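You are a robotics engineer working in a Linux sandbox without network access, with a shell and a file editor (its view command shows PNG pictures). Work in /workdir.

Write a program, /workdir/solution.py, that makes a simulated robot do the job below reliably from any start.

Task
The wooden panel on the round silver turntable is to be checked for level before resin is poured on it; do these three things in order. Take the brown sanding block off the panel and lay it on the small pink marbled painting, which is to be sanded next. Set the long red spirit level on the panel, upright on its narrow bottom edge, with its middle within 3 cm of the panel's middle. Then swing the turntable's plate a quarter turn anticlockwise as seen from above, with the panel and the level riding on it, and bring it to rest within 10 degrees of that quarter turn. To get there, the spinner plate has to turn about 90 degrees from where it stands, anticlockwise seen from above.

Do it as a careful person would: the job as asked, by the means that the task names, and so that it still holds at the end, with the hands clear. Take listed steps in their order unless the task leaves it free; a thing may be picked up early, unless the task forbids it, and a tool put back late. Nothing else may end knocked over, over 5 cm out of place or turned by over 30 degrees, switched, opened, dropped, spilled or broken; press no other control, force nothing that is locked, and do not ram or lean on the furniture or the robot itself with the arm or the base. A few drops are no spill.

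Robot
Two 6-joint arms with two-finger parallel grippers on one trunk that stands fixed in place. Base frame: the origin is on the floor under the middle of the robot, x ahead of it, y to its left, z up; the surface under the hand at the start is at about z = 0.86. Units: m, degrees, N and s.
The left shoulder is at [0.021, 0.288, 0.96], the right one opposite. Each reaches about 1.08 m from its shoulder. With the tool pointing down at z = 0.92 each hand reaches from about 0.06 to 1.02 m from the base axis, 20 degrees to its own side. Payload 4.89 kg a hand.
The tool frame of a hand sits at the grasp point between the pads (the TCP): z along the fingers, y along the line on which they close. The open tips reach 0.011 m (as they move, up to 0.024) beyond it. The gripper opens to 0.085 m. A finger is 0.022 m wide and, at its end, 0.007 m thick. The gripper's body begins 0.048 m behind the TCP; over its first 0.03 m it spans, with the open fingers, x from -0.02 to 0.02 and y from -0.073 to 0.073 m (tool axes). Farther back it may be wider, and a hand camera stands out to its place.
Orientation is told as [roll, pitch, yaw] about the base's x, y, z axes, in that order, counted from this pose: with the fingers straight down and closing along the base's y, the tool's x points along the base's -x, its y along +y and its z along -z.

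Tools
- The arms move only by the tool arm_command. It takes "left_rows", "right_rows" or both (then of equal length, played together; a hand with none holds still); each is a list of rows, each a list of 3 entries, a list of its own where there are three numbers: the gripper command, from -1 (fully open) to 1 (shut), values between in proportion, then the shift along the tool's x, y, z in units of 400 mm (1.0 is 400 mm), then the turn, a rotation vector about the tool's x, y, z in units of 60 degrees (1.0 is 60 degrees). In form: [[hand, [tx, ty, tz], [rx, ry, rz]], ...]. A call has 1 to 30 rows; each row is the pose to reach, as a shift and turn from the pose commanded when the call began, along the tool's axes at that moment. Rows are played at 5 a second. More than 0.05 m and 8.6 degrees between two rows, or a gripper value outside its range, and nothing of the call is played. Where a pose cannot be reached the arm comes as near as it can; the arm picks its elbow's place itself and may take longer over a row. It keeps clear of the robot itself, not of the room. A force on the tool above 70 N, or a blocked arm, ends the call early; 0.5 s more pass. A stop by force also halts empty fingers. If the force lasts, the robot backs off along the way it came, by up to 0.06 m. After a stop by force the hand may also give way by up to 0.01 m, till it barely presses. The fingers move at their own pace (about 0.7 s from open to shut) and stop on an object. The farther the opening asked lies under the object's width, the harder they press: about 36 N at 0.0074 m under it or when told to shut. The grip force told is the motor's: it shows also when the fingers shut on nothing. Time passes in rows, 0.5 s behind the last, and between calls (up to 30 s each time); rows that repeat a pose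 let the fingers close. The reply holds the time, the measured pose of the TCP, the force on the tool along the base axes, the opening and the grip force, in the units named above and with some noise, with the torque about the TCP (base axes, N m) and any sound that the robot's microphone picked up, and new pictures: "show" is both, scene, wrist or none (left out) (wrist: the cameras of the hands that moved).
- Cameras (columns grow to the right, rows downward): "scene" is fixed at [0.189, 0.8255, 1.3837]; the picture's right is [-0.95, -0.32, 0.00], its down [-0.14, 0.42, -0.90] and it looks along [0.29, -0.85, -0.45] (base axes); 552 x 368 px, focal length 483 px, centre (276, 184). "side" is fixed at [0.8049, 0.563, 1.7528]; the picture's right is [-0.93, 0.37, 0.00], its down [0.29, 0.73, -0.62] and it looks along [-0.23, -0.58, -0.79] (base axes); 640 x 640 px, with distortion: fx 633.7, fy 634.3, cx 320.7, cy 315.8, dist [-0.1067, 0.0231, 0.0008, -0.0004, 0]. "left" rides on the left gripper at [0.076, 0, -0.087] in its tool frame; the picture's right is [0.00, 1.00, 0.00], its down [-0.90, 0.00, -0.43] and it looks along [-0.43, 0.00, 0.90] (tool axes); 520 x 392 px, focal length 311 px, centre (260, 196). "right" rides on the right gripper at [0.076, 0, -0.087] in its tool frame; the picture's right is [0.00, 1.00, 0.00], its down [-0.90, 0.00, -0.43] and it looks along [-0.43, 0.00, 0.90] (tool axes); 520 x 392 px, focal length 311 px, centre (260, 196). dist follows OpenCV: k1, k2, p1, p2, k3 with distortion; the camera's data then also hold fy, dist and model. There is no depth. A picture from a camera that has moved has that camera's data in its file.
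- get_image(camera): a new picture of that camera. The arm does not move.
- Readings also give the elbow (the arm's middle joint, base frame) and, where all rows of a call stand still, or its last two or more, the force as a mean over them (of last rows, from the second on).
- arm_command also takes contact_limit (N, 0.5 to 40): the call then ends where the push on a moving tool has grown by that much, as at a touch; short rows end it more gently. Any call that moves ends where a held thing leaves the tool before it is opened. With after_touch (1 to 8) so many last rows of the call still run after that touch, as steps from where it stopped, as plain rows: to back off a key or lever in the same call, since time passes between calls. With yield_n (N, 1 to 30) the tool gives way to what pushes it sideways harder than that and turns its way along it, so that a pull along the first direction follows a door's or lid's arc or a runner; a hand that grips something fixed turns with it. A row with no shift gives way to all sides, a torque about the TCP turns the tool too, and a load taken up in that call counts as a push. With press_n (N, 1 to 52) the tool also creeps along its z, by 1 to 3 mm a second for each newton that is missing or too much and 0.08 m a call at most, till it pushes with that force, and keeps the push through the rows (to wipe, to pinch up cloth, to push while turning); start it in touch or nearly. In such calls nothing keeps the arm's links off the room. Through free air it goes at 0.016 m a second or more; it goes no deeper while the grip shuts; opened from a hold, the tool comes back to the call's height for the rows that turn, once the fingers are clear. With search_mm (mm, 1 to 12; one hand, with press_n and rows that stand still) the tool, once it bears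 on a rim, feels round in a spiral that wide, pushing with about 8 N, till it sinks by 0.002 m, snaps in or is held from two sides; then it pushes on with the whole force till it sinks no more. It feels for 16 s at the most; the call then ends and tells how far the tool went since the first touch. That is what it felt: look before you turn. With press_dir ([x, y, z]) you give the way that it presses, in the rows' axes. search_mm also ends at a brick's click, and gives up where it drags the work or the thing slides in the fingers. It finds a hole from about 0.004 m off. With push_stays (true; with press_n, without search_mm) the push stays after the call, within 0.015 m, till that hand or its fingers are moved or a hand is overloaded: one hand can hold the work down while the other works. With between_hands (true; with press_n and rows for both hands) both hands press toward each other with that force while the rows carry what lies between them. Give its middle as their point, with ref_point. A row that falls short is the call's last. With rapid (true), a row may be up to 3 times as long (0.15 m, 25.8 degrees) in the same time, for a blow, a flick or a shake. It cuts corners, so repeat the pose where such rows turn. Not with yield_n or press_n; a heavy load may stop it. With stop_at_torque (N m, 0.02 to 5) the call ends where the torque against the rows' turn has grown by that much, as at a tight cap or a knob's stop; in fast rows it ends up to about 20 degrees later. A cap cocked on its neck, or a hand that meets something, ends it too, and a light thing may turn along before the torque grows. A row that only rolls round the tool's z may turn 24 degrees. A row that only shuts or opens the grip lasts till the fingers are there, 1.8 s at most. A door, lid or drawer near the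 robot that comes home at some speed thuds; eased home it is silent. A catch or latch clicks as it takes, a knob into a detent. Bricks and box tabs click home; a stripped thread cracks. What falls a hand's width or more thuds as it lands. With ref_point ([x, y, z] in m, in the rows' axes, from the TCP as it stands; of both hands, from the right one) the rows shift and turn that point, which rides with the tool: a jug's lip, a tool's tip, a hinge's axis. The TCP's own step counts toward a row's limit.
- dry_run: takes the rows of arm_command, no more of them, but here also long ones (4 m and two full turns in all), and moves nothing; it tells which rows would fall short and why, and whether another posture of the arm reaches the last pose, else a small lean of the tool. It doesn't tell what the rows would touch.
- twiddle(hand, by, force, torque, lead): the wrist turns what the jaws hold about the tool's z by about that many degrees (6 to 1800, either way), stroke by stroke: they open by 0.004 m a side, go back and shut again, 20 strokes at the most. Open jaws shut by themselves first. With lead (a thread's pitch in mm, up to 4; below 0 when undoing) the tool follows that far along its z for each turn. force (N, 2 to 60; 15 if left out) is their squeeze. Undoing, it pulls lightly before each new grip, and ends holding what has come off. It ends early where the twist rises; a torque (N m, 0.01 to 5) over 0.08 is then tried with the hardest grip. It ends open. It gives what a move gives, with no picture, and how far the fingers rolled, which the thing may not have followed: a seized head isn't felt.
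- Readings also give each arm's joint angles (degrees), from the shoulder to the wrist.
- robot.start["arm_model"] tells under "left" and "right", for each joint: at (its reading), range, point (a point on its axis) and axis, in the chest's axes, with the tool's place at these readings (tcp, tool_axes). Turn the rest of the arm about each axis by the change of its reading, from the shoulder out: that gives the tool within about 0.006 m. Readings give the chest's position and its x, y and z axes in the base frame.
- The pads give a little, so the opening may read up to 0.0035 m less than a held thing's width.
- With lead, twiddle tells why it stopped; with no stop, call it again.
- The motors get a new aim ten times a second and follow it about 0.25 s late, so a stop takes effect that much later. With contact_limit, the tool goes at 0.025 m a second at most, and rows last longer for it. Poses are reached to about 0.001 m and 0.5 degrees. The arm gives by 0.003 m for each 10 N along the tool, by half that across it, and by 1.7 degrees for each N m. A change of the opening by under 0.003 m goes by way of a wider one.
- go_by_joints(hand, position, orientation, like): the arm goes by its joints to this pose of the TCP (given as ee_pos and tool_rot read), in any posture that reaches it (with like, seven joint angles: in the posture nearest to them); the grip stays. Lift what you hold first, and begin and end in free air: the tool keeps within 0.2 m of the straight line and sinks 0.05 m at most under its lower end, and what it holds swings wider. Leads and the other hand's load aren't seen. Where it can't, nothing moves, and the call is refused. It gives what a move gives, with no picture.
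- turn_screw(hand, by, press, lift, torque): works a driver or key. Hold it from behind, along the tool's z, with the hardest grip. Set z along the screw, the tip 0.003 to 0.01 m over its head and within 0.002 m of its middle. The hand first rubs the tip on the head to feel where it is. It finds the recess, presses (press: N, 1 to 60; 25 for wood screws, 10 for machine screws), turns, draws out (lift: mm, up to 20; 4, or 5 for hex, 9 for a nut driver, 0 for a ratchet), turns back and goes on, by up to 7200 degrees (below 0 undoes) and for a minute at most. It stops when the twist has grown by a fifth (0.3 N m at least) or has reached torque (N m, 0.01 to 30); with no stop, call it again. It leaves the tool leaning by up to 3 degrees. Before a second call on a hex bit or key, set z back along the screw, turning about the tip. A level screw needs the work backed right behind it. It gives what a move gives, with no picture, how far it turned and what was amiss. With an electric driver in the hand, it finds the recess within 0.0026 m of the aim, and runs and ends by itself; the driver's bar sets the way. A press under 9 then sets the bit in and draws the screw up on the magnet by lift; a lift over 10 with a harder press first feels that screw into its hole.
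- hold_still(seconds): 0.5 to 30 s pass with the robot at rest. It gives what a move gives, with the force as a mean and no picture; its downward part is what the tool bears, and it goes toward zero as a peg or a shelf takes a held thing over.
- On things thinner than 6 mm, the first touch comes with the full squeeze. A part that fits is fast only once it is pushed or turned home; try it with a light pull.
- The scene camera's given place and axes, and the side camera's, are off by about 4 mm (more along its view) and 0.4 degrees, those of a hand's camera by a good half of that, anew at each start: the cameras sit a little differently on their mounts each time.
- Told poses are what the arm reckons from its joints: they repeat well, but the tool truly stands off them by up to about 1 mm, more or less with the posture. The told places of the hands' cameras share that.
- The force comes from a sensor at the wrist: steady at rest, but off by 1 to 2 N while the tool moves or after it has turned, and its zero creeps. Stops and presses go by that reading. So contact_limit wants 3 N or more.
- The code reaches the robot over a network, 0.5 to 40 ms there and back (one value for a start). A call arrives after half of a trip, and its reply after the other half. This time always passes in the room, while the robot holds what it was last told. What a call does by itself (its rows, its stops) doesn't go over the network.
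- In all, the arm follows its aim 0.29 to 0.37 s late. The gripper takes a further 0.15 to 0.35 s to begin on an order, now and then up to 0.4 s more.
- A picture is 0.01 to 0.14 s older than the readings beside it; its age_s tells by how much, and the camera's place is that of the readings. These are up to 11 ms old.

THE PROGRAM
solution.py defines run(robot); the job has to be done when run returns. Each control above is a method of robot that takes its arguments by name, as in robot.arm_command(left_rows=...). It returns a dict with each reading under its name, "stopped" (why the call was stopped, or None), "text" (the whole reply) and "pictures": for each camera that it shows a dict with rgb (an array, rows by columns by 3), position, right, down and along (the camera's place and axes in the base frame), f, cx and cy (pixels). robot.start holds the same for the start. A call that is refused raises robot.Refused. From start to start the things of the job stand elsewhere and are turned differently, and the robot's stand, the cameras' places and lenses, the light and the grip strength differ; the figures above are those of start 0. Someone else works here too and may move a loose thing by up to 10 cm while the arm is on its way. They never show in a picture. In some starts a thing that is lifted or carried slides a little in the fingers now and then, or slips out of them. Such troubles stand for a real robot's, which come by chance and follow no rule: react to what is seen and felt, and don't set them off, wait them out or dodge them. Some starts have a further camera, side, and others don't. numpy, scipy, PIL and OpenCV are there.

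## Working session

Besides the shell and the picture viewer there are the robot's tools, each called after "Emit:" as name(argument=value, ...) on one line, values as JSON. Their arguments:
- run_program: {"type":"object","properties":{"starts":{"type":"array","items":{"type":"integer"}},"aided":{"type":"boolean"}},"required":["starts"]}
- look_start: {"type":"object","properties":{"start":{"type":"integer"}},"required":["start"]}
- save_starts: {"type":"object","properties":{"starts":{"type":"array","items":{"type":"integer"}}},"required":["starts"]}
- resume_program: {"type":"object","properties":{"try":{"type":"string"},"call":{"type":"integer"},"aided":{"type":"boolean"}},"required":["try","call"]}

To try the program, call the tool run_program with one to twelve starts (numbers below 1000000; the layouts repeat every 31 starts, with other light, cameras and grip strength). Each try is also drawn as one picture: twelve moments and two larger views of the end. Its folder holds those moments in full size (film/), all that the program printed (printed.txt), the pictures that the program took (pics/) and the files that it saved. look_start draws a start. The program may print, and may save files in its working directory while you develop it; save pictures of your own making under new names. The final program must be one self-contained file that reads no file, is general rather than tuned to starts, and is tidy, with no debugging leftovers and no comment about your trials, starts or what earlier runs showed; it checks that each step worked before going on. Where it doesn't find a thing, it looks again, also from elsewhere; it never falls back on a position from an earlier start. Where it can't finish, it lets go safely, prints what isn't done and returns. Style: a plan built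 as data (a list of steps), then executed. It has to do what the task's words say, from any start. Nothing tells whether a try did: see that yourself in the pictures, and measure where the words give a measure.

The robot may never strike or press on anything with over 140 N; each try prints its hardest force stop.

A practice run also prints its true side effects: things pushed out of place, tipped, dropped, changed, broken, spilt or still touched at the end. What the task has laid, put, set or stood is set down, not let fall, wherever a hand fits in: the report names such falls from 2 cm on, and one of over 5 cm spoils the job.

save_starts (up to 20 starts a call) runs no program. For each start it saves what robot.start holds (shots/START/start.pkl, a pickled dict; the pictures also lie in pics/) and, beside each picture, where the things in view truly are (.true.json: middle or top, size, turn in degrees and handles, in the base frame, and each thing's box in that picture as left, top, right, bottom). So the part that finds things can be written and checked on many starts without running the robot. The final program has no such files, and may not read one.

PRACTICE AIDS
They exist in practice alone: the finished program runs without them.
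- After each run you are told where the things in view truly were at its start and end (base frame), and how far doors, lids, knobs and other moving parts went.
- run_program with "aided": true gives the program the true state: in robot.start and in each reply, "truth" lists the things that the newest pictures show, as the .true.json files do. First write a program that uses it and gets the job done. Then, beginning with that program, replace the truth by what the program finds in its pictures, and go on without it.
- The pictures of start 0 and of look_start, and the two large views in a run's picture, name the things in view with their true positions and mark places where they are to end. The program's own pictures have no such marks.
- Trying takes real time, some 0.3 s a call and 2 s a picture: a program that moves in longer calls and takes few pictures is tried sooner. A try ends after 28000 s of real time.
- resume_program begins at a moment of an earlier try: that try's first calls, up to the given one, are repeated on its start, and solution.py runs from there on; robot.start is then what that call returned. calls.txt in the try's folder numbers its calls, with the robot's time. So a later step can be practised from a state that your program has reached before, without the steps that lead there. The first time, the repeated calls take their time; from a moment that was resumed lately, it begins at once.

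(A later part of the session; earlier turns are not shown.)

```bash
cd /workdir && cat src/c_job.py
```

```text
# ---------------------------------------------------------------- finding things

TRAVEL_HEIGHT = 0.21            # of an empty hand above the bench
FREE_BEHIND = 0.24              # the hands keep within this of the turntable's pivot, for the walls behind
FREE_BESIDE = 0.36              # and to its right
GAZE = np.array([-0.035, 0.0, 0.276])        # the point in the tool's frame that its camera sees best
SEARCH_SPOTS = [(0.6, -0.15), (0.6, 0.15), (0.45, 0.35), (0.4, 0.0), (0.5, -0.38), (0.75, 0.3), (0.78, -0.2)]


def hand_spheres(opening):
    """Middles and radii of spheres that stand for the hand, in the tool's frame; the first eight are the pads."""
    half, tip = opening / 2, tip_reach(opening)
    spheres = [(x, side * (half + radius), z, radius) for side in (-1, 1) for x in (-0.006, 0.006)
               for z, radius in ((tip - 0.004, 0.004), (tip - 0.026, 0.008))]
    spheres += [(0, side * (half + 0.012), tip - 0.06, 0.02) for side in (-1, 1)]
    spheres += [(0, 0, -0.085, 0.037), (0.08, 0, -0.095, 0.028), (0, 0, -0.17, 0.06), (0, 0, -0.27, 0.065)]
    return np.array(spheres)[:, :3], np.array(spheres)[:, 3]


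class Finder:
    """Looks for things with the right hand's camera, and remembers where they are."""

    def __init__(self, robot):
        self.right = Hand(robot, "right")
        self.left = Hand(robot, "left")
        self.bench = BENCH_Z
        self.views = []             # the newest ones
        self.seen = {}              # where each thing was last seen
        self.homes = {}             # where the things stood at first

    def top_of(self, thing):
        return self.bench + thing.rests[0] + thing.size[2]

    def travel(self, hand, pose):
        hand.travel(pose, self.bench + TRAVEL_HEIGHT)

    def room_to_walls(self, tool):
        """How far the hand in this pose keeps inside the free space."""
        if PLATE not in self.seen:
            return np.inf
        middles, radii = hand_spheres(WIDE_OPEN)
        x, y, _ = (tool.apply(middles) - self.seen[PLATE].p).T
        return np.min(np.minimum(FREE_BEHIND - x, FREE_BESIDE + y) - radii)

    def view_from_above(self, point, yaw, leans):
        """Look at a point from several sides, all tipped toward the shoulder as far as reach and walls demand."""
        self.right.asked_opening = WIDE_OPEN
        hinge = turn(Z, bearing(point - self.right.shoulder)) @ -Y
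        for tip in range(0, 49, 8):
            poses = [Pose(point, turn(hinge, tip) @ pointing(yaw, lean)) @ Pose(-GAZE) for lean in leans]
            poses = [pose.at_height(max(pose.p[2], self.bench + TRAVEL_HEIGHT)) for pose in poses]
            if all(self.room_to_walls(pose) > 0 for pose in poses) and self.right.can_reach(*poses):
                break
        else:
            return []
        self.views = []
        for pose in sorted(poses, key=self.right.pose.angle):
            self.travel(self.right, pose)
            self.views.append(self.right.look())
        return self.views

    def inspect(self, thing, guess):
        """Look closely at where a thing seems to be; its pose, or None."""
        for leans in ((-10, 14), (-18, 2, 22), (-14, 6, 26)):
            yaw = bearing(guess.p - self.right.shoulder)
            if thing in (BLOCK, LEVEL):
                yaw = wrap(guess.yaw + (90 if thing is LEVEL else 0), 180, 40)
            views = self.view_from_above(guess.p, yaw, leans)
            fit = measure(thing, views, self.bench, [guess])
            if fit.score < FAINT_FIT:
                return None
            well_seen = across(fit.pose.p, guess.p) < 0.06 and (fit.pose.tilt < 1 or len(views) > 2)
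            if fit.score > GOOD_FIT and well_seen:
                return fit.pose
            guess = fit.pose
        return None

    def guesses(self, thing):
        """Places where a thing may be: where it was last seen, then what a look over the bench turns up."""
        places = SEARCH_SPOTS
        if thing in self.seen:
            yield self.seen[thing]
            places = sorted(places, key=lambda place: across(place, self.seen[thing].p))
        for place in places:
            point = np.append(place, self.bench)
            fit = measure(thing, self.view_from_above(point, bearing(point - self.right.shoulder), (0,)), self.bench)
            if fit.score > FAINT_FIT and -0.05 < fit.pose.p[2] - self.bench < 0.15:
                yield fit.pose

    def note(self, thing, pose):
        """Remember a pose; a thing that lies flat just about on a surface lies on it exactly."""
        for rest in thing.rests:
            if np.abs(pose.R[2]).max() > 0.9999 and abs(thing.underside(pose) - self.bench - rest) < 0.009:
                pose = thing.resting(pose, self.bench + rest)
        self.seen[thing] = pose
        self.homes.setdefault(thing, pose)
        return pose

    def find(self, thing):
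        for guess in self.guesses(thing):
            if pose := self.inspect(thing, guess):
                return self.note(thing, pose)
        raise Trouble(f"the {thing.name} is nowhere to be seen")

    def find_too(self, thing):
        """Find a thing in the views just taken, or else by new ones."""
        fit = measure(thing, self.views, self.bench, [self.seen[thing]] if thing in self.seen else [])
        return self.note(thing, fit.pose) if fit.score > GOOD_FIT else self.find(thing)


def confirm(thing, pose, view, within):
    """The pose of a thing as one more view shows it, where it has stayed in place."""
    fit = refine(thing, pose, [view])
    vial_missing = thing is LEVEL and pose.tilt < 120 and vial_seen(fit.pose, [view]) < 0.3
    if fit.score < FAIR_FIT or across(fit.pose.p, pose.p) > within or fit.pose.angle(pose) > 6 or vial_missing:
        raise Trouble(f"the {thing.name} is no longer where it was seen")
    return fit.pose.at_height(pose.p[2])


# ---------------------------------------------------------------- picking up and setting down

CARRY_GAP = 0.03                # between a carried thing and the panel's top
HANDS_APART = 0.06              # along a thing that one hand takes over from the other
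REST_POSES = {"left": Pose((0.36, 0.52, 1.35), DOWN), "right": Pose((0.45, -0.35, 1.2), DOWN)}

Grasp = namedtuple("Grasp", "thing pose rolls tool opening")         # tool: the TCP's pose in the thing's frame


def lying(yaw, rolls=0):
    """Axes of a thing with this heading that is so many quarter rolls off its underside."""
    return turn(Z, yaw) @ turn(X, -90 * rolls)


def as_it_lies(thing, pose):
    """The quarter rolls (0 to 2) by which a thing is off its underside, and the like poses that have them."""
    flips = [np.eye(3), turn(Z, 180)] + ([turn(X, 180), turn(Y, 180)] if thing is BLOCK else [])
    poses = [pose.turned(flip) for flip in flips]
    if abs(pose.R[2, 0]) > 0.85:
        return 0, poses
    upward = np.array([[like.R[2] @ lying(0, rolls)[2] for like in poses] for rolls in range(3)])
    best = upward > upward.max() - 1e-6
    rolls = int(np.argmax(best.any(axis=1)))
    return rolls, list(itertools.compress(poses, best[rolls]))


def grasp_on(thing, pose, rolls, lean=0.0, shift=0.0, gap=0.006, spare=0.026):
    """A grip from above across a thing, with the finger tips ending by gap over the face that it lies on."""
    _, width, height = np.abs(lying(0, rolls) @ thing.size)
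    sine, cosine = np.sin(np.radians(lean)), np.cos(np.radians(lean))
    tool = Pose((shift, 0, gap + tip_reach(width) * cosine + 0.011 * abs(sine) - height / 2), pointing(0, lean))
    return Grasp(thing, pose, rolls, Pose(np.zeros(3), lying(0, rolls).T) @ tool, min(width + spare, WIDE_OPEN))


def hover_for(grasp):
    return grasp.pose @ grasp.tool @ Pose(-0.075 * Z)


class Handler(Finder):
    """Picks things up as they lie, rights them and sets them down."""

    def __init__(self, robot):
        super().__init__(robot)
        self.loads = []

    def aloft(self, thing, pose):
        """The pose at the height at which things are carried."""
        return thing.resting(pose, self.top_of(PANEL) + CARRY_GAP)

    def crowding(self, grasp):
        """By how much the open hand would come too near to known things, or to anything that isn't bare bench."""
        tool = grasp.pose @ grasp.tool
        middles, radii = hand_spheres(grasp.opening)
        points = tool.apply(middles)
        beyond_rim = np.linalg.norm((points - self.seen[PLATE].p)[:, :2], axis=1) - PLATE_SIZE[0] / 2
        gaps = [points[:, 2] - self.bench, np.maximum(beyond_rim, points[:, 2] - self.top_of(PLATE))]
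        gaps += [thing.distances(pose, points) for thing, pose in self.seen.items() if thing is not PLATE]
        lack = np.maximum(0.004 - (np.min(gaps, axis=0) - radii), 0).max() + max(-self.room_to_walls(tool), 0)
        pads = tool.apply(middles[:8] + np.sign(middles[:8]) * radii[:8, None] * (1, 1, 0))
        wood, pink, silver = (np.array([view.sample(look, view.project(pads)[0][None])[0] for view in self.views])
                              for look in ("wood", "pink", "silver"))
        bare = wood + pink + silver * (beyond_rim[:8] < 0.01)
        return lack + 0.003 * np.sum(np.any(bare < 0.4, axis=0) & ~np.any(bare > 0.4, axis=0))

    def choose_grasp(self, thing, lean, shifts):
        """The best grip within reach: roomy, deep and upright, with about this lean and the first shift."""
        rolls, poses = as_it_lies(thing, self.seen[thing])
        height = abs(lying(0, rolls)[2] @ thing.size)
        gaps = [gap for gap in (0.006, 0.011, 0.022) if gap < height - 0.01]
        leans = (lean, 0, lean + 15, -15, -35, -55)
        options = []
        for like, slant, shift, gap, spare in itertools.product(poses, leans, shifts, gaps, (0.026, 0.014)):
            grasp = grasp_on(thing, like, rolls, slant, shift, gap, spare)
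            tool = (like @ grasp.tool).turned(DOWN)
            if tool.tilt < 50:
                cost = (4000 * self.crowding(grasp) + 0.2 * abs(slant - lean) + 400 * abs(shift - shifts[0])
                        + 800 * gap - 300 * spare + 0.5 * max(tool.tilt - 25, 0) + 0.05 * abs(wrap(tool.yaw - 45)))
                options.append((cost, grasp))
        for _, grasp in sorted(options, key=lambda option: option[0])[:80]:
            if self.right.can_reach(hover_for(grasp), grasp.pose @ grasp.tool):
                return grasp
        raise Trouble(f"the {thing.name} is out of reach")

    def approach(self, thing, lean, shifts):
        """Hover over the best grip. The closer view tells whether the thing is still there, and better how it leans."""
        for _ in range(2):
            grasp = self.choose_grasp(thing, lean, shifts)
            self.right.asked_opening = grasp.opening
            self.travel(self.right, hover_for(grasp))
            self.views.append(self.right.look())
            as_seen = refine(thing, grasp.pose, self.views)
            freed = best_of(refine(thing, grasp.pose.turned(turn(X, roll)), self.views, (X, Y, Z)) for roll in (0, 15, -15))
            if freed.score < max(as_seen.score + 0.04, GOOD_FIT) or freed.pose.angle(as_seen.pose) < 6:
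                break
            self.seen[thing] = freed.pose
        return grasp._replace(pose=confirm(thing, grasp.pose, self.views[-1], 0.015))

    def reach_round(self, hand, grasp):
        """From the hover pose, bring the open fingers round a thing."""
        tool = grasp.pose @ grasp.tool
        hand.move(hover_for(grasp))
        if hand.feel(tool, limit=7):
            if hand.pose.distance(tool) > 0.008:
                raise Trouble(f"the fingers met something on their way round the {grasp.thing.name}")
            hand.back_off(0.005)

    def grip(self, hand, grasp):
        hand.fingers(0.0)
        self.loads.append(Load(hand, grasp.thing, grasp.pose))
        return self.loads[-1]

    def draw_from_under_rim(self, load):
        """Where the plate's rim overhangs a gripped thing, draw the thing out sideways."""
        points = load.pose.apply(box(load.thing.size)) - self.seen[PLATE].p
        nearest = min(points[points[:, 2] < -0.012] * (1, 1, 0), key=np.linalg.norm, default=X)
        overhang = PLATE_SIZE[0] / 2 + 0.008 - np.linalg.norm(nearest)
        if overhang > 0:
            load.hand.feel(load.hand.pose.shifted(overhang * turn(Z, bearing(nearest)) @ X + 0.02 * Z), limit=15)

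    def pick_up(self, grasp):
        """From the hover pose, grip a thing and lift it, level, to where it clears the panel."""
        hand, thing = self.right, grasp.thing
        self.reach_round(hand, grasp)
        confirm(thing, grasp.pose, hand.look(), 0.015)
        load = self.grip(hand, grasp)
        self.draw_from_under_rim(load)
        load.carry(self.aloft(thing, Pose(load.pose.p, lying(bearing(hand.pose.R[:, 1]) - 90, grasp.rolls))))
        if load.slide > 0.012:
            raise Trouble(f"the {thing.name} has slid in the fingers")
        return load

    def release(self, load):
        self.loads.remove(load)
        self.seen[load.thing] = load.pose
        load.release()

    def set_down(self, load, pose):
        if not load.lower(pose):
            raise Trouble(f"the {load.thing.name} did not come to rest where it should")
        self.release(load)

    def roll_over(self, thing, stand):
        """Roll a toppled thing a quarter toward upright, from the right hand into the left, and set it on a stand."""
        grasp = self.approach(thing, 0, (-HANDS_APART / 2, HANDS_APART / 2))
        given = self.pick_up(grasp)
        meeting = self.aloft(LEVEL, self.seen[PLATE]).p + (-0.08, 0.24, 0.01)
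        for axes in (given.pose.R, lying(0, grasp.rolls), lying(0, grasp.rolls - 0.5)):
            given.carry(Pose(meeting, axes))
        grasp = grasp_on(thing, given.pose, grasp.rolls - 1, shift=-grasp.tool.p[0])
        self.left.asked_opening = grasp.opening
        self.left.move(hover_for(grasp) @ Pose(-0.1 * Z))
        given.watch()
        grasp = grasp._replace(pose=given.pose)
        self.reach_round(self.left, grasp)
        taken = self.grip(self.left, grasp)
        taken.origin = thing.resting(Pose(stand.p, lying(wrap(stand.yaw, 180, -30), grasp.rolls)), thing.underside(stand))
        self.release(given)
        self.travel(self.right, REST_POSES["right"])
        for pose in (Pose(meeting, lying(0, grasp.rolls)), Pose(meeting, taken.origin.R), self.aloft(thing, taken.origin)):
            taken.carry(pose)
        self.set_down(taken, taken.origin)
        self.travel(self.left, REST_POSES["left"])

    def take(self, thing, lean, stand=None):
        """Find a thing and pick it up. One that has toppled is first righted, on a stand or where it once stood."""
        for _ in range(3):
            if as_it_lies(thing, self.find(thing))[0] == 0:
                return self.pick_up(self.approach(thing, lean, (0, 0.018, -0.018, 0.035, -0.035)))
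            self.roll_over(thing, stand or self.homes[thing])
        raise Trouble(f"the {thing.name} keeps lying on its side")

    def put_back(self, load):
        load.hand.play([load.hand.pose])
        load.watch()
        if across(load.pose.p, load.origin.p) > 0.01:
            load.carry(self.aloft(load.thing, load.pose))
            load.carry(self.aloft(load.thing, load.origin))
        load.carry(load.origin.shifted(CARRY_GAP * Z))
        load.lower(load.origin)

    def let_go(self):
        """Set back what is still held, or else lower it where it is; then open the fingers and draw the hands away."""
        while self.loads:
            load = self.loads[-1]
            try:
                self.draw_away(self.left if load.hand is self.right else self.right)
                self.put_back(load)
            except Trouble:
                with suppress(Trouble):
                    load.check_grip()
                    load.lower(load.thing.resting(load.pose, self.bench))
            with suppress(Trouble):
                self.release(load)
        for hand in (self.left, self.right):
            self.draw_away(hand)

    def draw_away(self, hand):
        if hand.pose.p[2] < self.bench + TRAVEL_HEIGHT - 0.02:
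            if hand.asked_opening == 0 and hand.opening > 0.003:
                hand.fingers(hand.opening + 0.02)
            hand.back_off(0.06)
        if hand.pose.distance(REST_POSES[hand.side]) > 0.02:
            self.travel(hand, REST_POSES[hand.side])


# ---------------------------------------------------------------- the steps

QUARTER_TURN = 90.0
FINGER_RADIUS = 0.113           # where the finger tips bear on the plate


class Job(Handler):
    """The actions and the checks that the plan is made of."""

    def __init__(self, robot):
        super().__init__(robot)
        self.plate_turn = 0.0

    def survey(self):
        """Clear the left hand away and see how the turntable stands before anything is touched."""
        views = [self.left.look(), self.right.look()]
        for thing in (PLATE, PAINTING, LEVEL):
            if guess := spot(thing, views, self.bench + thing.rests[0]):
                self.seen[thing] = guess
        self.travel(self.left, REST_POSES["left"])
        plate = self.find(PLATE)
        self.bench += plate.p[2] + PLATE_SIZE[2] / 2 - self.top_of(PLATE)
        self.find_too(PANEL)
        if guess := spot(BLOCK, self.views, self.top_of(PANEL)):
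            self.seen[BLOCK] = guess

    def panel_is_on_plate(self):
        return across(self.seen[PANEL].p, self.seen[PLATE].p) < PLATE_SIZE[0] / 2

    def place_on_painting(self, load):
        """A pose for the held block, as near to the painting's middle as the arm reaches."""
        middle = BLOCK.resting(self.seen[PAINTING], self.top_of(PAINTING)).p
        outward = bearing(middle - self.right.shoulder)
        for short, swing in itertools.product((0, 0.015, 0.03), (0, 45, -45, 90, -135)):
            pose = Pose(middle - short * turn(Z, outward) @ X, lying(outward + swing))
            tools = load.tool_for(self.aloft(BLOCK, pose)), load.tool_for(pose)
            if self.room_to_walls(tools[1]) > 0 and self.right.can_reach(*tools):
                return pose
        raise Trouble("the painting is out of reach")

    def lay_block(self):
        """Carry the block to the painting, with the hand leaning the more, the farther away that is."""
        painting = self.find(PAINTING)
        lean = float(np.clip(150 * (across(painting.p, self.right.shoulder) - 0.8), 5, 35))
        load = self.take(BLOCK, lean, BLOCK.resting(painting, self.top_of(PAINTING)))
        for _ in range(3):
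            goal = self.place_on_painting(load)
            view = load.carry(self.aloft(BLOCK, goal))
            fit = refine(PAINTING, self.seen[PAINTING], [view])
            if fit.score > FAIR_FIT and across(fit.pose.p, self.seen[PAINTING].p) < 0.02:
                self.set_down(load, goal)
                return
            fit = measure(PAINTING, [view], self.bench, [fit.pose])
            if fit.score < GOOD_FIT:
                break
            self.note(PAINTING, fit.pose)
        raise Trouble("the painting is no longer where it was seen")

    def block_is_laid(self):
        block = self.find(BLOCK)
        painting = self.find_too(PAINTING)
        corners = (painting.inverse() @ block).apply(box(BLOCK_SIZE))
        return abs(block.R[2, 2]) > 0.98 and np.abs(corners[:, :2]).max() < PAINTING_SIZE[0] / 2

    def stand_level(self):
        """Carry the level lengthwise to over the panel, turn it to lie along the panel and set it down."""
        panel = self.find(PANEL)
        load = self.take(LEVEL, lean=0.0)
        middle = self.aloft(LEVEL, panel).p
        if across(load.pose.p, middle) > 0.1:
            ends = load.pose.apply(np.outer((-0.5, 0.5), LEVEL_SIZE[0] * X))
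            tail = max(ends, key=lambda end: across(end, middle))
            heading = wrap(bearing(middle - tail), 180, load.pose.yaw)
            swung = load.pose.swung(tail, heading - load.pose.yaw)
            load.carry(self.aloft(LEVEL, Pose(swung.p, lying(heading))))
            load.carry(Pose(middle, lying(heading)))
        above = Pose(middle, lying(wrap(panel.yaw, 180, np.clip(load.pose.yaw, -10, 60))))
        confirm(PANEL, panel, load.carry(above), 0.03)
        self.set_down(load, LEVEL.resting(above, self.top_of(PANEL)))

    def level_is_set(self):
        level = self.find(LEVEL)
        panel = self.find_too(PANEL)
        on_panel = abs(level.p[2] - LEVEL_SIZE[2] / 2 - self.top_of(PANEL)) < 0.015
        return on_panel and level.tilt < 8 and across(level.p, panel.p) < 0.02

    def turn_to_go(self):
        """How far the plate has yet to turn. The panel shows that, unless it has been shifted on the plate."""
        pivot, home, panel = self.homes[PLATE].p, self.homes[PANEL], self.seen[PANEL]
        shown = wrap(panel.yaw - home.yaw, 180, self.plate_turn / 2)
        if across(home.swung(pivot, shown).p, panel.p) < 0.015:
            self.plate_turn = shown
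        else:
            self.homes[PANEL] = panel.swung(pivot, -self.plate_turn)
        return QUARTER_TURN - self.plate_turn

    def finger_place(self, pivot, swing):
        """The tool's pose with the shut finger tips on the plate, as far as may be from panel and level."""
        def merit(angle):
            point = pivot + FINGER_RADIUS * turn(Z, angle) @ X
            room = min(PANEL.distances(self.seen[PANEL], point), LEVEL.distances(self.seen[LEVEL], point) - 0.04)
            return room - 0.004 * np.cos(np.radians(angle + swing / 2))

        angle = max(range(0, 360, 5), key=merit)
        yaw = wrap(angle + 90, 180, 30 - swing / 2)
        return Pose(pivot + FINGER_RADIUS * turn(Z, angle) @ X + tip_reach(0) * Z, pointing(yaw))

    def swing_plate(self):
        """Press the shut finger tips lightly on a bare spot of the plate and lead it round its pivot."""
        hand = self.right
        pivot = self.find(PLATE).at_height(self.top_of(PLATE)).p
        panel, level = self.find_too(PANEL), self.find_too(LEVEL)
        swing = self.turn_to_go()
        if abs(swing) < 2:
            return
        touch = self.finger_place(pivot, swing)
        hand.fingers(0.0)
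        self.travel(hand, touch.shifted(0.09 * Z))
        confirm(PANEL, panel, hand.look(), 0.015)
        if not hand.feel(touch.shifted(0.008 * Z), limit=6):
            hand.feel(touch.shifted(-0.012 * Z), limit=4, speed=0.01)
        if abs(hand.pose.p[2] - touch.p[2]) > 0.01:
            raise Trouble("the fingers did not come down on the plate")
        shares = list(eased(min(int(abs(swing) / 4) + 4, MOST_ROWS - 2))) + [1.0] * 3
        stopped = hand.play([hand.pose.swung(pivot, share * swing) for share in shares], press_n=7)
        swung = wrap(hand.pose.yaw - touch.yaw)
        self.plate_turn += swung
        self.seen.update({PANEL: panel.swung(pivot, swung), LEVEL: level.swung(pivot, swung)})
        hand.move(hand.pose.shifted(0.02 * Z), speed=0.02)
        hand.rise(self.bench + TRAVEL_HEIGHT)
        if stopped:
            raise Trouble(stopped)

    def plate_is_turned(self):
        self.find(PANEL)
        return abs(self.turn_to_go()) < 4

    def clear_hands(self):
        self.travel(self.right, REST_POSES["right"])

    def hands_are_clear(self):
        return all(hand.pose.p[2] > self.bench + TRAVEL_HEIGHT for hand in (self.left, self.right))


# ---------------------------------------------------------------- the plan

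Step = namedtuple("Step", "text action check tries keeps")       # keeps: earlier steps that this one must leave done

SURVEY = Step("find the turntable and the panel", Job.survey, Job.panel_is_on_plate, 2, [])
LAY_BLOCK = Step("lay the sanding block on the painting", Job.lay_block, Job.block_is_laid, 8, [])
STAND_LEVEL = Step("stand the spirit level on the panel", Job.stand_level, Job.level_is_set, 8, [LAY_BLOCK])
SWING_PLATE = Step("swing the plate a quarter turn", Job.swing_plate, Job.plate_is_turned, 4, [STAND_LEVEL])
CLEAR_HANDS = Step("take the hands clear", Job.clear_hands, Job.hands_are_clear, 2, [])
PLAN = [SURVEY, LAY_BLOCK, STAND_LEVEL, SWING_PLATE, CLEAR_HANDS]


def achieve(job, step, failures):
    """Do a step till its check holds and the steps that it keeps hold too; tells whether they do."""
    for _ in range(step.tries):
        try:
            step.action(job)
            done = step.check(job)
        except failures as trouble:
            print(f"While trying to {step.text}: {trouble}.")
            done = False
            with suppress(*failures):
                job.let_go()
        for earlier in step.keeps:
            holds = False
            with suppress(*failures):
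                holds = earlier.check(job)
            if not holds and not achieve(job, earlier, failures):
                print(f"Not done: {earlier.text}.")
                return False
        if done:
            return True
    return False


def run(robot):
    job = Job(robot)
    for index, step in enumerate(PLAN):
        if not achieve(job, step, (Trouble, robot.Refused)):
            print("Not done: " + "; ".join(left.text for left in PLAN[index:]) + ".")
            return
    print("All steps are done and checked.")
```

```bash
cd /workdir && cat dev/build.sh dev/hooks.py dev/fault.py dev/vw.py dev/replay.py dev/ed.py dev/brief.sh dev/f.sh; ls runs
```

```text
#!/bin/bash
cd /workdir; cat src/a_see.py src/b_move.py src/c_job.py "$@" > solution.py; python3 -c "compile(open('solution.py').read(),'s','exec')"; wc -l solution.py


# ======== practice only: logging
import pickle as _pk, traceback as _tb
_L=open('log.txt','w'); _T={}; _V=[]; _clock=[0]; _n=[0]
_NM={'plate':'spinner plate','panel':'wood panel','painting':'small painting'}
def _log(*a): print('%3d %6.1f'%(_n[0],_clock[0]),*a,file=_L,flush=True)
def _ps(p): return None if p is None else '%s y%.1f t%.1f'%(np.round(p.p,4).tolist(),p.yaw,p.tilt)
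def _err(th,p):
    t=_T.get(_NM.get(th.name,th.name))
    return '' if not t or p is None else 'ERR %s y%.1f truetilt %s'%(np.round((p.p-t['centre'])*1e3).astype(int).tolist(),wrap(p.yaw-t.get('yaw',p.yaw),90),t.get('tilt'))
class _R:
    def __init__(s,r): s.r=r; s.start=r.start; s.Refused=r.Refused; s.note(r.start)
    def note(s,r):
        for t in r.get('truth',[]): _T[t['name']]=t
        _clock[0]=r.get('clock',_clock[0])
    def __getattr__(s,n):
        def f(**k):
            _n[0]+=1; r=getattr(s.r,n)(**k); s.note(r)
            if n=='arm_command':
                h='left' if 'left_rows' in k else 'right'
                _log('   mv',h[0],len(k[h+'_rows']),r[h+'_ee_pos'],r[h+'_tool_rot'],'F',r[h+'_contact_force'],'w',r[h+'_width'],r[h+'_finger_force'],[(a,str(r[a])[:70]) for a in r if a not in s.start and 'allow' not in a and 'mean' not in a])
            if n=='dry_run' and 'short' in r['text']: _log('   dry',r['text'][:130])
            return r
        return f
_vi=View.__init__
def _vinit(s,picture,wood,tool,opening):
    _vi(s,picture,wood,tool,opening); s.id=len(_V); _V.append((picture,wood,tool.p,tool.R,opening,dict(_T)))
View.__init__=_vinit
_me=measure
def measure(th,views,b,hints=()):
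    f=_me(th,views,b,hints); _log(' measure',th.name,[v.id for v in views],_ps(f.pose),'score %.2f'%f.score,_err(th,f.pose)); return f
def _trace(cls,name,after=None):
    g=getattr(cls,name)
    def f(s,*a,**k):
        try: r=g(s,*a,**k)
        except Exception as e: _log('!!',name,repr(e)[:150]); raise
        _log(name,after(s,r,*a) if after else ''); return r
    setattr(cls,name,f)
_cf=confirm
def confirm(th,pose,view,within):
    f=refine(th,pose,[view]); _log(' confirm',th.name,[view.id],'score %.2f'%f.score,'shift',np.round((f.pose.p-pose.p)*1e3,1).tolist(),'vial %.2f'%vial_seen(f.pose,[view]),_err(th,f.pose)); return _cf(th,pose,view,within)
_trace(Load,'watch',lambda s,r:'[%d] slide %.1f pitch %.1f %s'%(r.id,s.slide*1e3,s.seat.angle(s.first_seat),_err(s.thing,s.pose)))
_trace(Load,'lower',lambda s,r,p:str(r))
_trace(Job,'choose_grasp',lambda s,r,*a:'%s tool %s lean %.0f open %.3f crowd %.4f'%(_ps(r.pose),np.round(r.tool.p,3).tolist(),np.degrees(np.arcsin(r.tool.R[0,2])),r.opening+r.rolls,s.crowding(r)))
_trace(Job,'let_go'); _trace(Job,'roll_over')
_run=run
def print(*a,file=None,**k):
    import builtins
    if file is None: _log('PRINT',*a)
    else: builtins.print(*a,file=file,**k)
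def run(robot):
    try: _run(_R(robot))
    except Exception: _log(_tb.format_exc()); raise
    finally: _pk.dump(_V,open('views.pkl','wb'))


# ======== practice only: open the fingers in mid-carry, to test the recovery
import random as _rnd
_F={}
_carry=Load.carry
def _fcarry(s,pose):
    k=_F.setdefault('n'+s.thing.name,[0]); k[0]+=1
    if s.thing.name in _F and _F[s.thing.name][0]==k[0]:
        f=_F[s.thing.name][1]; h=s.hand; a=h.pose; g=s.tool_for(pose)
        n=min(int(max(a.distance(g)/.1,a.angle(g)/24,.6)*5)+2,28); sh=list(eased(n))
        j=max(int(np.searchsorted(sh,f))-2,0); P=between(a,g,(sh+[1,1,1,1])[:j+4])
        rows=h.rows(P); 
        for r in rows[h.side+'_rows'][j:]: r[0]=float(1-2*min(s.width+.005,.085)/.085)
        h.readings=h.robot.arm_command(**rows); h.fingers(0.0); _log('PRINT FAULT dropped',s.thing.name,_F[s.thing.name])
        raise Trouble('test drop')
    return _carry(s,pose)
Load.carry=_fcarry
_run2=run
def run(robot):
    g=_rnd.Random(str(robot.start['right_ee_pos'])+str(robot.start['pictures']['right']['f']))
    _F['sanding block']=(2,g.uniform(.3,.7))
    _F['spirit level']=g.choice([(2,g.uniform(0,1)),(3,g.uniform(.1,.9)),(3,g.uniform(.1,.9)),(3,g.uniform(.1,.9)),(4,g.uniform(0,1))])
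    _run2(robot)
import sys,pickle,numpy as np,cv2
sys.path.insert(0,'/workdir/dev')
from mont import mont
src=''.join(open('/workdir/src/'+f).read() for f in ('a_see.py','b_move.py','c_job.py'))
import types
S=types.ModuleType('S'); sys.modules['S']=S; exec(compile(src,'sol','exec'),S.__dict__)
def load(run): return pickle.load(open(f'/workdir/runs/{run}/views.pkl','rb'))
def mk(v):
    w=S.View(v[0],v[1],S.Pose(v[2],v[3]),v[4]); w.rgb=v[0]['rgb']; w.truth=v[5]; return w
def draw(im,view,thing,pose,col=(0,255,0)):
    for part in thing.parts:
        sp,n,off,w=view.edges(thing,part,pose,6)
        px=view.project(pose.apply(sp))[0]
        for p,o,ww in zip(px,off,w):
            cv2.circle(im,(int(round(p[0])),int(round(p[1]))),1,col if ww>0.5 and abs(o)<2.5 else (255,0,255),-1)
    return im
if __name__=='__main__':
    V=load(sys.argv[1]); ids=[int(a) for a in sys.argv[2:]]
    cv2.imwrite('/workdir/dev/v.png',mont([V[i][0]['rgb'][...,::-1].copy() for i in ids],min(3,len(ids)),520,392,ids))
# re-run every logged measure() offline with the present code
import sys,glob,re,time,collections
from vw import *
NM={'plate':'spinner plate','panel':'wood panel','painting':'small painting'}
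TH={t.name:t for t in (S.PLATE,S.PANEL,S.PAINTING,S.BLOCK,S.LEVEL)}
def job(d):
    V=load(d); out=[]
    for l in open(f'/workdir/runs/{d}/log.txt'):
        m=re.search(r'measure (.*?) (\[[0-9, ]+\])',l)
        if not m: continue
        th=TH[m[1]]; ids=eval(m[2])
        if len(sys.argv)>2 and sys.argv[2] not in th.name: continue
        vs=[mk(V[i]) for i in ids]; t=vs[-1].truth.get(NM.get(th.name,th.name))
        t0=time.time(); f=S.measure(th,vs,.86); dt=time.time()-t0
        if f.pose is None or t is None: out.append((th.name,d,ids,0,np.zeros(3),0,0,0,dt)); continue
        out.append((th.name,d,ids,f.score,(f.pose.p-t['centre'])*1e3,S.wrap(f.pose.yaw-t.get('yaw',f.pose.yaw),90),f.pose.tilt,t.get('tilt',0) or 0,dt))
    return out
if __name__=='__main__':
    from multiprocessing import Pool
    cv2.setNumThreads(1)
    R=sum(Pool(4).map(job,[d.split('/')[-1] for d in sorted(glob.glob('/workdir/runs/'+sys.argv[1]+'*'))]),[])
    for n in TH:
        r=[x for x in R if x[0]==n and len(x[2])>1]
        if not r: continue
        print(n,len(r),'scores',np.round(np.percentile([x[3] for x in r],[0,5,50]),2),'err95',np.round(np.percentile(np.abs([x[4] for x in r]),95,axis=0),1),'t %.1f'%max(x[8] for x in r))
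        for x in r:
            if x[3]<.66 or np.abs(x[4]).max()>9 or abs(x[5])>3 or min(abs(x[6]-x[7]),abs(180-x[6]-x[7]) if 'block' in n else 99)>4: print('   ',x[1],x[2],'%.2f'%x[3],np.round(x[4]),'yaw %.0f tilt %.0f/%.0f'%x[5:8])
class Ed:
    def __init__(s,f): s.f='/workdir/'+f; s.s=open(s.f).read()
    def __enter__(s): return s
    def __exit__(s,t,*a):
        if t is None: open(s.f,'w').write(s.s)
    def rep(s,a,b):
        assert s.s.count(a)>=1,a
        s.s=s.s.replace(a,b)
    def between(s,a,b,new):
        i=s.s.index(a); j=s.s.index(b,i); s.s=s.s[:i]+new+s.s[j:]
#!/bin/bash
# brief of runs
for d in /workdir/runs/$1*; do echo "== $(basename $d)"; grep -E "PRINT|!!|Traceback|Error" $d/log.txt | grep -v "All steps" | cut -c1-170; grep -oE "slide [0-9.]+" $d/log.txt | awk '{if($2>m)m=$2}END{if(m>5)print "   max slide",m}'; grep -E "measure|confirm" $d/log.txt | grep -E "score 0\.[0-5]" | sed -E 's/\[[-0-9.]+\.[0-9]+, [-0-9., ]+\]//' | cut -c1-130; done
#!/bin/bash
for d in /workdir/runs/$1*; do echo == $(basename $d); grep -E "PRINT|Trace|Error|choose|measure (sand|spir)" $d/log.txt | sed -E 's/While trying to [^:]*://; s/sanding //; s/spirit //; s/truetilt/tt/; s/; the commanded.*//; s/(0\.[0-9]{3})[0-9]+/\1/g' | grep -vE "t0.[0-9] score .* tt 0|test drop|t0.[0-9] tool .0.0, .*crowd 0.0000|None score" | cut -c1-140 | head -${2:-22}; done
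002_start0
003_start1
003_start10
003_start11
003_start12
003_start2
003_start3
003_start4
003_start5
003_start6
003_start7
003_start8
003_start9
005_start1
005_start3
006_start11
006_start12
006_start13
006_start14
006_start15
006_start16
006_start17
006_start18
006_start19
006_start2
006_start4
006_start8
007_start31
007_start32
007_start33
007_start34
007_start35
007_start36
008_start31
008_start37
008_start38
008_start39
008_start40
008_start41
008_start42
008_start43
```

```bash
cd /workdir && grep -vE "   dry" runs/008_start43/log.txt | sed -n '/FAULT dropped spirit/,$p' | head -40 | cut -c1-210; echo; grep -B8 "FAULT dropped spirit" runs/008_start43/log.txt | cut -c1-210
```

```text
116  139.9 PRINT FAULT dropped spirit level (3, 0.839596570990491)
116  139.9 PRINT While trying to stand the spirit level on the panel: test drop.
117  140.8    mv r 1 [0.6469, -0.2089, 1.0035] [0.1, -0.3, 102.3] F [-0.3, 1.1, 0.2] w 0.0219 40.4 []
118  140.8 watch [37] slide 23.8 pitch 16.8 ERR [30, -136, 38] y0.1 truetilt 16
119  142.8    mv r 6 [0.6462, -0.2091, 1.0779] [0.0, 0.3, 102.3] F [-0.2, -0.9, -5.3] w 0.0219 41.1 []
120  142.8 watch [38] slide 23.5 pitch 28.4 ERR [27, -128, 69] y0.1 truetilt 28
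121  148.1    mv r 23 [0.5175, 0.1713, 1.0212] [0.9, -28.5, 90.5] F [-2.6, -0.2, -5.2] w 0.0219 40.6 []
122  148.1 watch [39] slide 23.5 pitch 28.4 ERR [4, -143, 31] y-1.2 truetilt 15
123  150.3    mv r 7 [0.5185, 0.1714, 0.9391] [0.3, -30.7, 91.0] F [-5.2, -0.8, -1.2] w 0.0224 40.6 []
124  150.3 watch [40] slide 23.5 pitch 28.4 ERR [5, -147, 11] y-1.0 truetilt 5
125  152.2    mv r 6 [0.5179, 0.1698, 0.919] [0.0, -28.5, 90.0] F [-5.6, -1.1, -1.2] w 0.0228 40.4 []
126  152.2 watch [41] slide 23.5 pitch 28.4 ERR [5, -149, 4] y-2.2 truetilt 2
127  154.7    mv r 13 [0.5175, 0.17, 0.9076] [0.3, -29.1, 90.8] F [-2.2, 0.4, -2.3] w 0.0224 40.5 [('stopped in row 9 (right hand)', 'the force on the tool changed by as much as was asked; the commanded p')]
128  154.7 watch [42] slide 34.7 pitch 28.4 ERR [6, -162, -1] y-1.2 truetilt 0
128  154.7 lower True
129  156.4    mv r 2 [0.5182, 0.1702, 0.9073] [-0.2, -28.3, 89.8] F [0.2, -0.6, 0.4] w 0.0396 0.0 []
130  158.5    mv r 7 [0.5178, 0.1367, 0.9689] [-0.2, -28.3, 89.8] F [-0.5, 0.0, 0.1] w 0.0396 0.0 []
131  160.3    mv r 6 [0.5177, 0.108, 1.0214] [-0.2, -28.3, 89.8] F [0.2, 0.3, -0.8] w 0.0396 0.0 []
133  161.9    mv r 5 [0.5173, 0.1078, 1.0703] [-0.2, -28.3, 89.9] F [-0.4, -0.8, -0.9] w 0.0396 0.1 []
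134  166.4    mv r 19 [0.4502, -0.3506, 1.1989] [0.2, 0.1, -0.1] F [1.3, 1.9, 0.0] w 0.0396 0.0 []
134  166.4 let_go 
138  170.2    mv r 16 [0.716, 0.0072, 1.1636] [-0.3, -5.8, 33.0] F [0.6, 0.4, 0.0] w 0.0852 0.0 []
140  172.3    mv r 7 [0.6292, -0.0503, 1.1139] [0.3, -30.2, 33.2] F [0.5, 0.4, -0.5] w 0.0852 0.0 []
141  172.3  measure sanding block [43, 44] [0.7703, 0.0415, 0.8906] y33.2 t0.0 score 0.92 ERR [5, -2, -2] y0.2 truetilt 0
141  172.3  measure painting [43, 44] [0.7654, 0.0451, 0.871] y-2.0 t0.0 score 0.89 ERR [2, -3, 2] y-0.0 truetilt 0
143  176.1    mv r 10 [0.558, -0.2725, 1.1932] [-0.1, -14.2, 16.6] F [0.4, 1.8, -0.4] w 0.0852 0.1 []
145  178.2    mv r 7 [0.6663, -0.2404, 1.2101] [0.0, 10.0, 16.6] F [0.6, 1.4, 0.6] w 0.0852 0.1 []
146  178.2  measure panel [45, 46] [0.6539, -0.2439, 0.9315] y19.4 t0.0 score 0.93 ERR [4, -4, -2] y-0.6 truetilt 0
148  182.3    mv r 15 [0.5339, 0.1435, 1.1628] [-0.3, 10.1, 0.9] F [1.5, 1.7, 0.1] w 0.0852 0.1 []
150  184.3    mv r 7 [0.4184, 0.1422, 1.1447] [0.1, -14.0, 0.7] F [0.0, 1.2, -0.5] w 0.0852 0.1 []
151  184.3  measure spirit level [47, 48] [0.515, 0.3036, 0.8863] y91.9 t0.0 score 0.91 ERR [2, -2, 0] y-0.1 truetilt 0
155  189.0    mv r 6 [0.4312, 0.2389, 1.1441] [13.6, -10.8, 0.0] F [0.3, 1.4, 0.5] w 0.0852 0.1 []
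157  190.8    mv r 6 [0.3448, 0.2445, 1.0988] [15.2, -30.5, -4.4] F [0.8, 1.1, 0.3] w 0.0852 0.0 []
159  193.5    mv r 10 [0.5269, 0.2395, 1.156] [13.5, 8.8, 4.7] F [1.4, 1.8, 0.6] w 0.0852 0.1 []
160  193.5  measure spirit level [49, 50, 51] [0.5146, 0.3031, 0.8856] y92.0 t0.0 score 0.91 ERR [2, -3, 0] y0.0 truetilt 0
161  193.5 choose_grasp [0.5146, 0.3031, 0.886] y92.0 t0.0 tool [0.0, 0.0, 0.004] lean 0 open 0.048 crowd 0.0000
163  201.1    mv r 19 [0.4806, 0.2494, 1.0698] [0.2, 0.2, 92.3] F [0.0, -0.2, 0.5] w 0.0485 0.1 []
164  202.9    mv r 6 [0.515, 0.3034, 0.9645] [-0.2, 0.1, 91.8] F [-0.4, -0.5, 0.4] w 0.0485 0.1 []
165  202.9  confirm spirit level [52] score 0.90 shift [0.9, 2.5, 4.9] vial 0.99 ERR [3, 0, 5] y-0.1 truetilt 0
166  204.9    mv r 5 [0.5158, 0.3058, 0.9648] [0.0, -0.4, 91.7] F [-0.5, -0.8, 0.3] w 0.0485 0.1 []

108  128.4  confirm spirit level [33] score 0.98 shift [-0.3, 2.3, 0.6] vial 0.92 ERR [2, 2, 1] y-0.2 truetilt 0
109  130.1    mv r 2 [0.5176, 0.1573, 0.8894] [0.1, -0.1, 89.9] F [-1.2, -0.2, 0.8] w 0.0219 40.4 []
111  132.4    mv r 8 [0.5176, 0.1575, 1.0015] [0.0, -0.1, 89.7] F [0.1, -0.6, -4.6] w 0.0219 40.7 []
112  132.4 watch [35] slide 1.0 pitch 0.0 ERR [0, 0, 0] y-0.5 truetilt 0
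113  134.2    mv r 5 [0.5667, 0.1631, 1.0017] [0.2, 0.1, 102.2] F [-0.3, -1.2, -4.6] w 0.0219 41.1 []
114  134.2 watch [36] slide 1.0 pitch 0.0 ERR [0, 0, -1] y0.0 truetilt 0
115  138.5    mv r 18 [0.6457, -0.2093, 1.0034] [0.1, -0.2, 102.3] F [-0.8, -0.1, -0.7] w 0.0275 0.2 []
116  139.9    mv r 2 [0.6469, -0.2089, 1.0036] [0.1, -0.2, 102.3] F [-0.4, 0.6, -0.2] w 0.0219 40.7 []
116  139.9 PRINT FAULT dropped spirit level (3, 0.839596570990491)
```

```bash
cd /workdir && for r in 38 40; do echo == $r; grep -vE "   dry" runs/008_start$r/log.txt | sed -n '/FAULT dropped sand/,$p' | grep -vE "   mv" | head -28 | cut -c1-190; done
```

```text
== 38
 35   41.0 PRINT FAULT dropped sanding block (2, 0.6013709198379117)
 35   41.0 PRINT While trying to lay the sanding block on the painting: test drop.
 36   41.8 !! watch Trouble('the sanding block is not in the fingers')
 39   49.6 let_go 
 46   55.7  measure painting [12, 13] [0.7461, 0.0501, 0.8695] y77.5 t0.0 score 0.81 ERR [1, 3, 0] y0.5 truetilt 0
 53   60.2  measure sanding block [14, 15] [0.7175, -0.0665, 0.9161] y76.6 t90.0 score 0.75 ERR [1, 1, 1] y0.6 truetilt 90
 61   68.4  measure sanding block [16, 17, 18] [0.7449, 0.5699, 0.8591] y84.7 t73.9 score 0.63 ERR [28, 638, -56] y8.7 truetilt 90
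 68   68.4  measure sanding block [] None score 0.00 
 71   73.5  measure sanding block [19] [0.7157, -0.0674, 0.917] y77.5 t90.0 score 0.78 ERR [-1, 1, 2] y1.5 truetilt 90
 77   79.7  measure sanding block [20, 21] [0.7712, 0.4847, 0.8954] y7.2 t15.3 score 0.58 ERR [54, 553, -20] y21.2 truetilt 90
 88   89.0  measure sanding block [22, 23, 24] None score 0.00 
 91   94.5  measure sanding block [25] [0.7178, -0.0695, 0.9166] y75.6 t90.0 score 0.67 ERR [1, -2, 2] y-0.4 truetilt 90
 97  101.0  measure sanding block [26, 27] [0.7564, 0.3433, 0.9561] y-179.9 t0.0 score 0.62 ERR [39, 411, 41] y14.1 truetilt 90
107  110.4  measure sanding block [28, 29, 30] [0.8205, 0.4477, 0.8779] y-175.2 t0.0 score 0.14 ERR [103, 516, -37] y18.8 truetilt 90
110  114.9  measure sanding block [31] [0.7428, -0.0685, 0.892] y168.0 t90.0 score 0.77 ERR [26, -1, -23] y2.0 truetilt 90
116  121.4  measure sanding block [32, 33] [0.7447, -0.07, 0.9005] y-11.7 t85.1 score 0.54 ERR [28, -2, -15] y2.3 truetilt 90
124  128.8  measure sanding block [34, 35, 36] [0.72, -0.0683, 0.9158] y76.0 t90.0 score 0.76 ERR [3, 0, 1] y0.0 truetilt 90
131  128.8 choose_grasp [0.72, -0.0683, 0.915] y-104.0 t90.0 tool [0.035, 0.0, 0.01] lean -55 open 0.085 crowd 0.0000
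135  137.1  confirm sanding block [37] score 0.58 shift [-2.7, 4.7, 12.3] vial 0.00 ERR [0, 4, 12] y-1.8 truetilt 90
138  142.8  confirm sanding block [38] score 0.51 shift [-0.3, -1.4, -0.8] vial 0.00 ERR [0, 3, -1] y-4.6 truetilt 90
141  148.8 PRINT While trying to lay the sanding block on the painting: the right hand fell short.
143  149.7 watch [40] slide 5.7 pitch 14.4 ERR [0, 1, -3] y0.1 truetilt 148
145  153.2 watch [41] slide 5.1 pitch 14.4 ERR [1, 3, 0] y-43.1 truetilt 91
147  155.0 watch [42] slide 4.3 pitch 14.4 ERR [1, 2, 0] y-43.1 truetilt 91
149  157.7 watch [43] slide 4.3 pitch 14.4 ERR [0, 2, 1] y17.3 truetilt 91
149  157.7 lower True
153  167.2 let_go 
160  173.3  measure painting [44, 45] [0.7465, 0.05, 0.8692] y77.5 t0.0 score 0.82 ERR [2, 3, 0] y0.5 truetilt 0
== 40
 34   40.3 PRINT FAULT dropped sanding block (2, 0.6798488240243853)
 34   40.3 PRINT While trying to lay the sanding block on the painting: test drop.
 35   41.1 !! watch Trouble('the sanding block is not in the fingers')
 38   49.2 let_go 
 44   55.5  measure painting [12, 13] [0.6149, 0.0942, 0.871] y0.8 t0.0 score 0.81 ERR [-1, -2, 2] y-0.2 truetilt 0
 50   60.0  measure sanding block [14, 15] [0.7475, 0.4758, 0.94] y164.8 t0.0 score 0.56 ERR [115, 496, 9] y-16.2 truetilt 95
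 56   63.5 PRINT While trying to lay the sanding block on the painting: the right hand fell short.
 57   67.4 let_go 
 63   73.7  measure painting [16, 17] [0.6151, 0.0943, 0.8712] y0.8 t0.0 score 0.81 ERR [-1, -2, 2] y-0.2 truetilt 0
 69   78.2  measure sanding block [18, 19] [0.7366, 0.4563, 0.9509] y-13.0 t0.0 score 0.50 ERR [104, 476, 20] y-14.0 truetilt 95
 81   87.5  measure sanding block [20, 21, 22] [0.7597, 0.4458, 0.9314] y-0.2 t0.0 score 0.12 ERR [127, 466, 0] y-1.2 truetilt 95
 84   92.5  measure sanding block [23] [0.6267, -0.0232, 0.9584] y120.1 t83.6 score 0.70 ERR [-6, -3, 27] y29.1 truetilt 95
 89   99.7  measure sanding block [24, 25] [0.6044, 0.022, 0.789] y114.9 t78.3 score 0.47 ERR [-29, 42, -142] y23.9 truetilt 95
 96  106.8  measure sanding block [26, 27, 28] [0.636, -0.029, 0.9426] y110.1 t82.3 score 0.54 ERR [3, -9, 12] y19.1 truetilt 95
103  114.0  measure sanding block [29, 30, 31] [0.6281, -0.0086, 0.9388] y109.1 t84.3 score 0.52 ERR [-5, 11, 8] y18.1 truetilt 95
106  119.7  measure sanding block [32] [0.6289, -0.0038, 0.9472] y95.1 t0.0 score 0.73 ERR [-4, 16, 16] y4.1 truetilt 95
111  126.6  measure sanding block [33, 34] [0.5238, 0.7341, 0.9137] y94.8 t34.7 score 0.79 ERR [-109, 754, -17] y3.8 truetilt 95
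118  126.6  measure sanding block [] None score 0.00 
121  131.1  measure sanding block [35] [0.724, -0.0225, 0.8715] y171.0 t9.6 score 0.73 ERR [91, -2, -60] y-10.0 truetilt 95
127  137.6  measure sanding block [36, 37] [0.6325, -0.0203, 0.93] y90.5 t95.3 score 0.85 ERR [-1, 0, -1] y-0.5 truetilt 95
135  147.6  measure sanding block [38, 39, 40] [0.6346, -0.0209, 0.9296] y88.8 t95.7 score 0.77 ERR [2, -1, -1] y-2.2 truetilt 95
136  147.6 choose_grasp [0.6346, -0.0209, 0.9296] y-91.2 t95.7 tool [0.035, 0.0, 0.01] lean -55 open 0.085 crowd 0.0000
140  155.7  confirm sanding block [41] score 0.86 shift [-2.9, -1.1, 0.5] vial 0.00 ERR [-1, -2, -1] y-3.2 truetilt 95
143  161.7  confirm sanding block [42] score 0.89 shift [0.9, 0.5, -0.0] vial 0.00 ERR [0, -1, -1] y-1.3 truetilt 95
147  170.0 PRINT While trying to lay the sanding block on the painting: the right hand fell short.
149  170.9 watch [44] slide 0.8 pitch 0.0 ERR [0, -1, 0] y0.4 truetilt 16
151  175.5 watch [45] slide 0.5 pitch 0.0 ERR [0, -1, -1] y-2.4 truetilt 95
153  177.3 watch [46] slide 0.7 pitch 0.0 ERR [-1, -2, -1] y-2.7 truetilt 95
```

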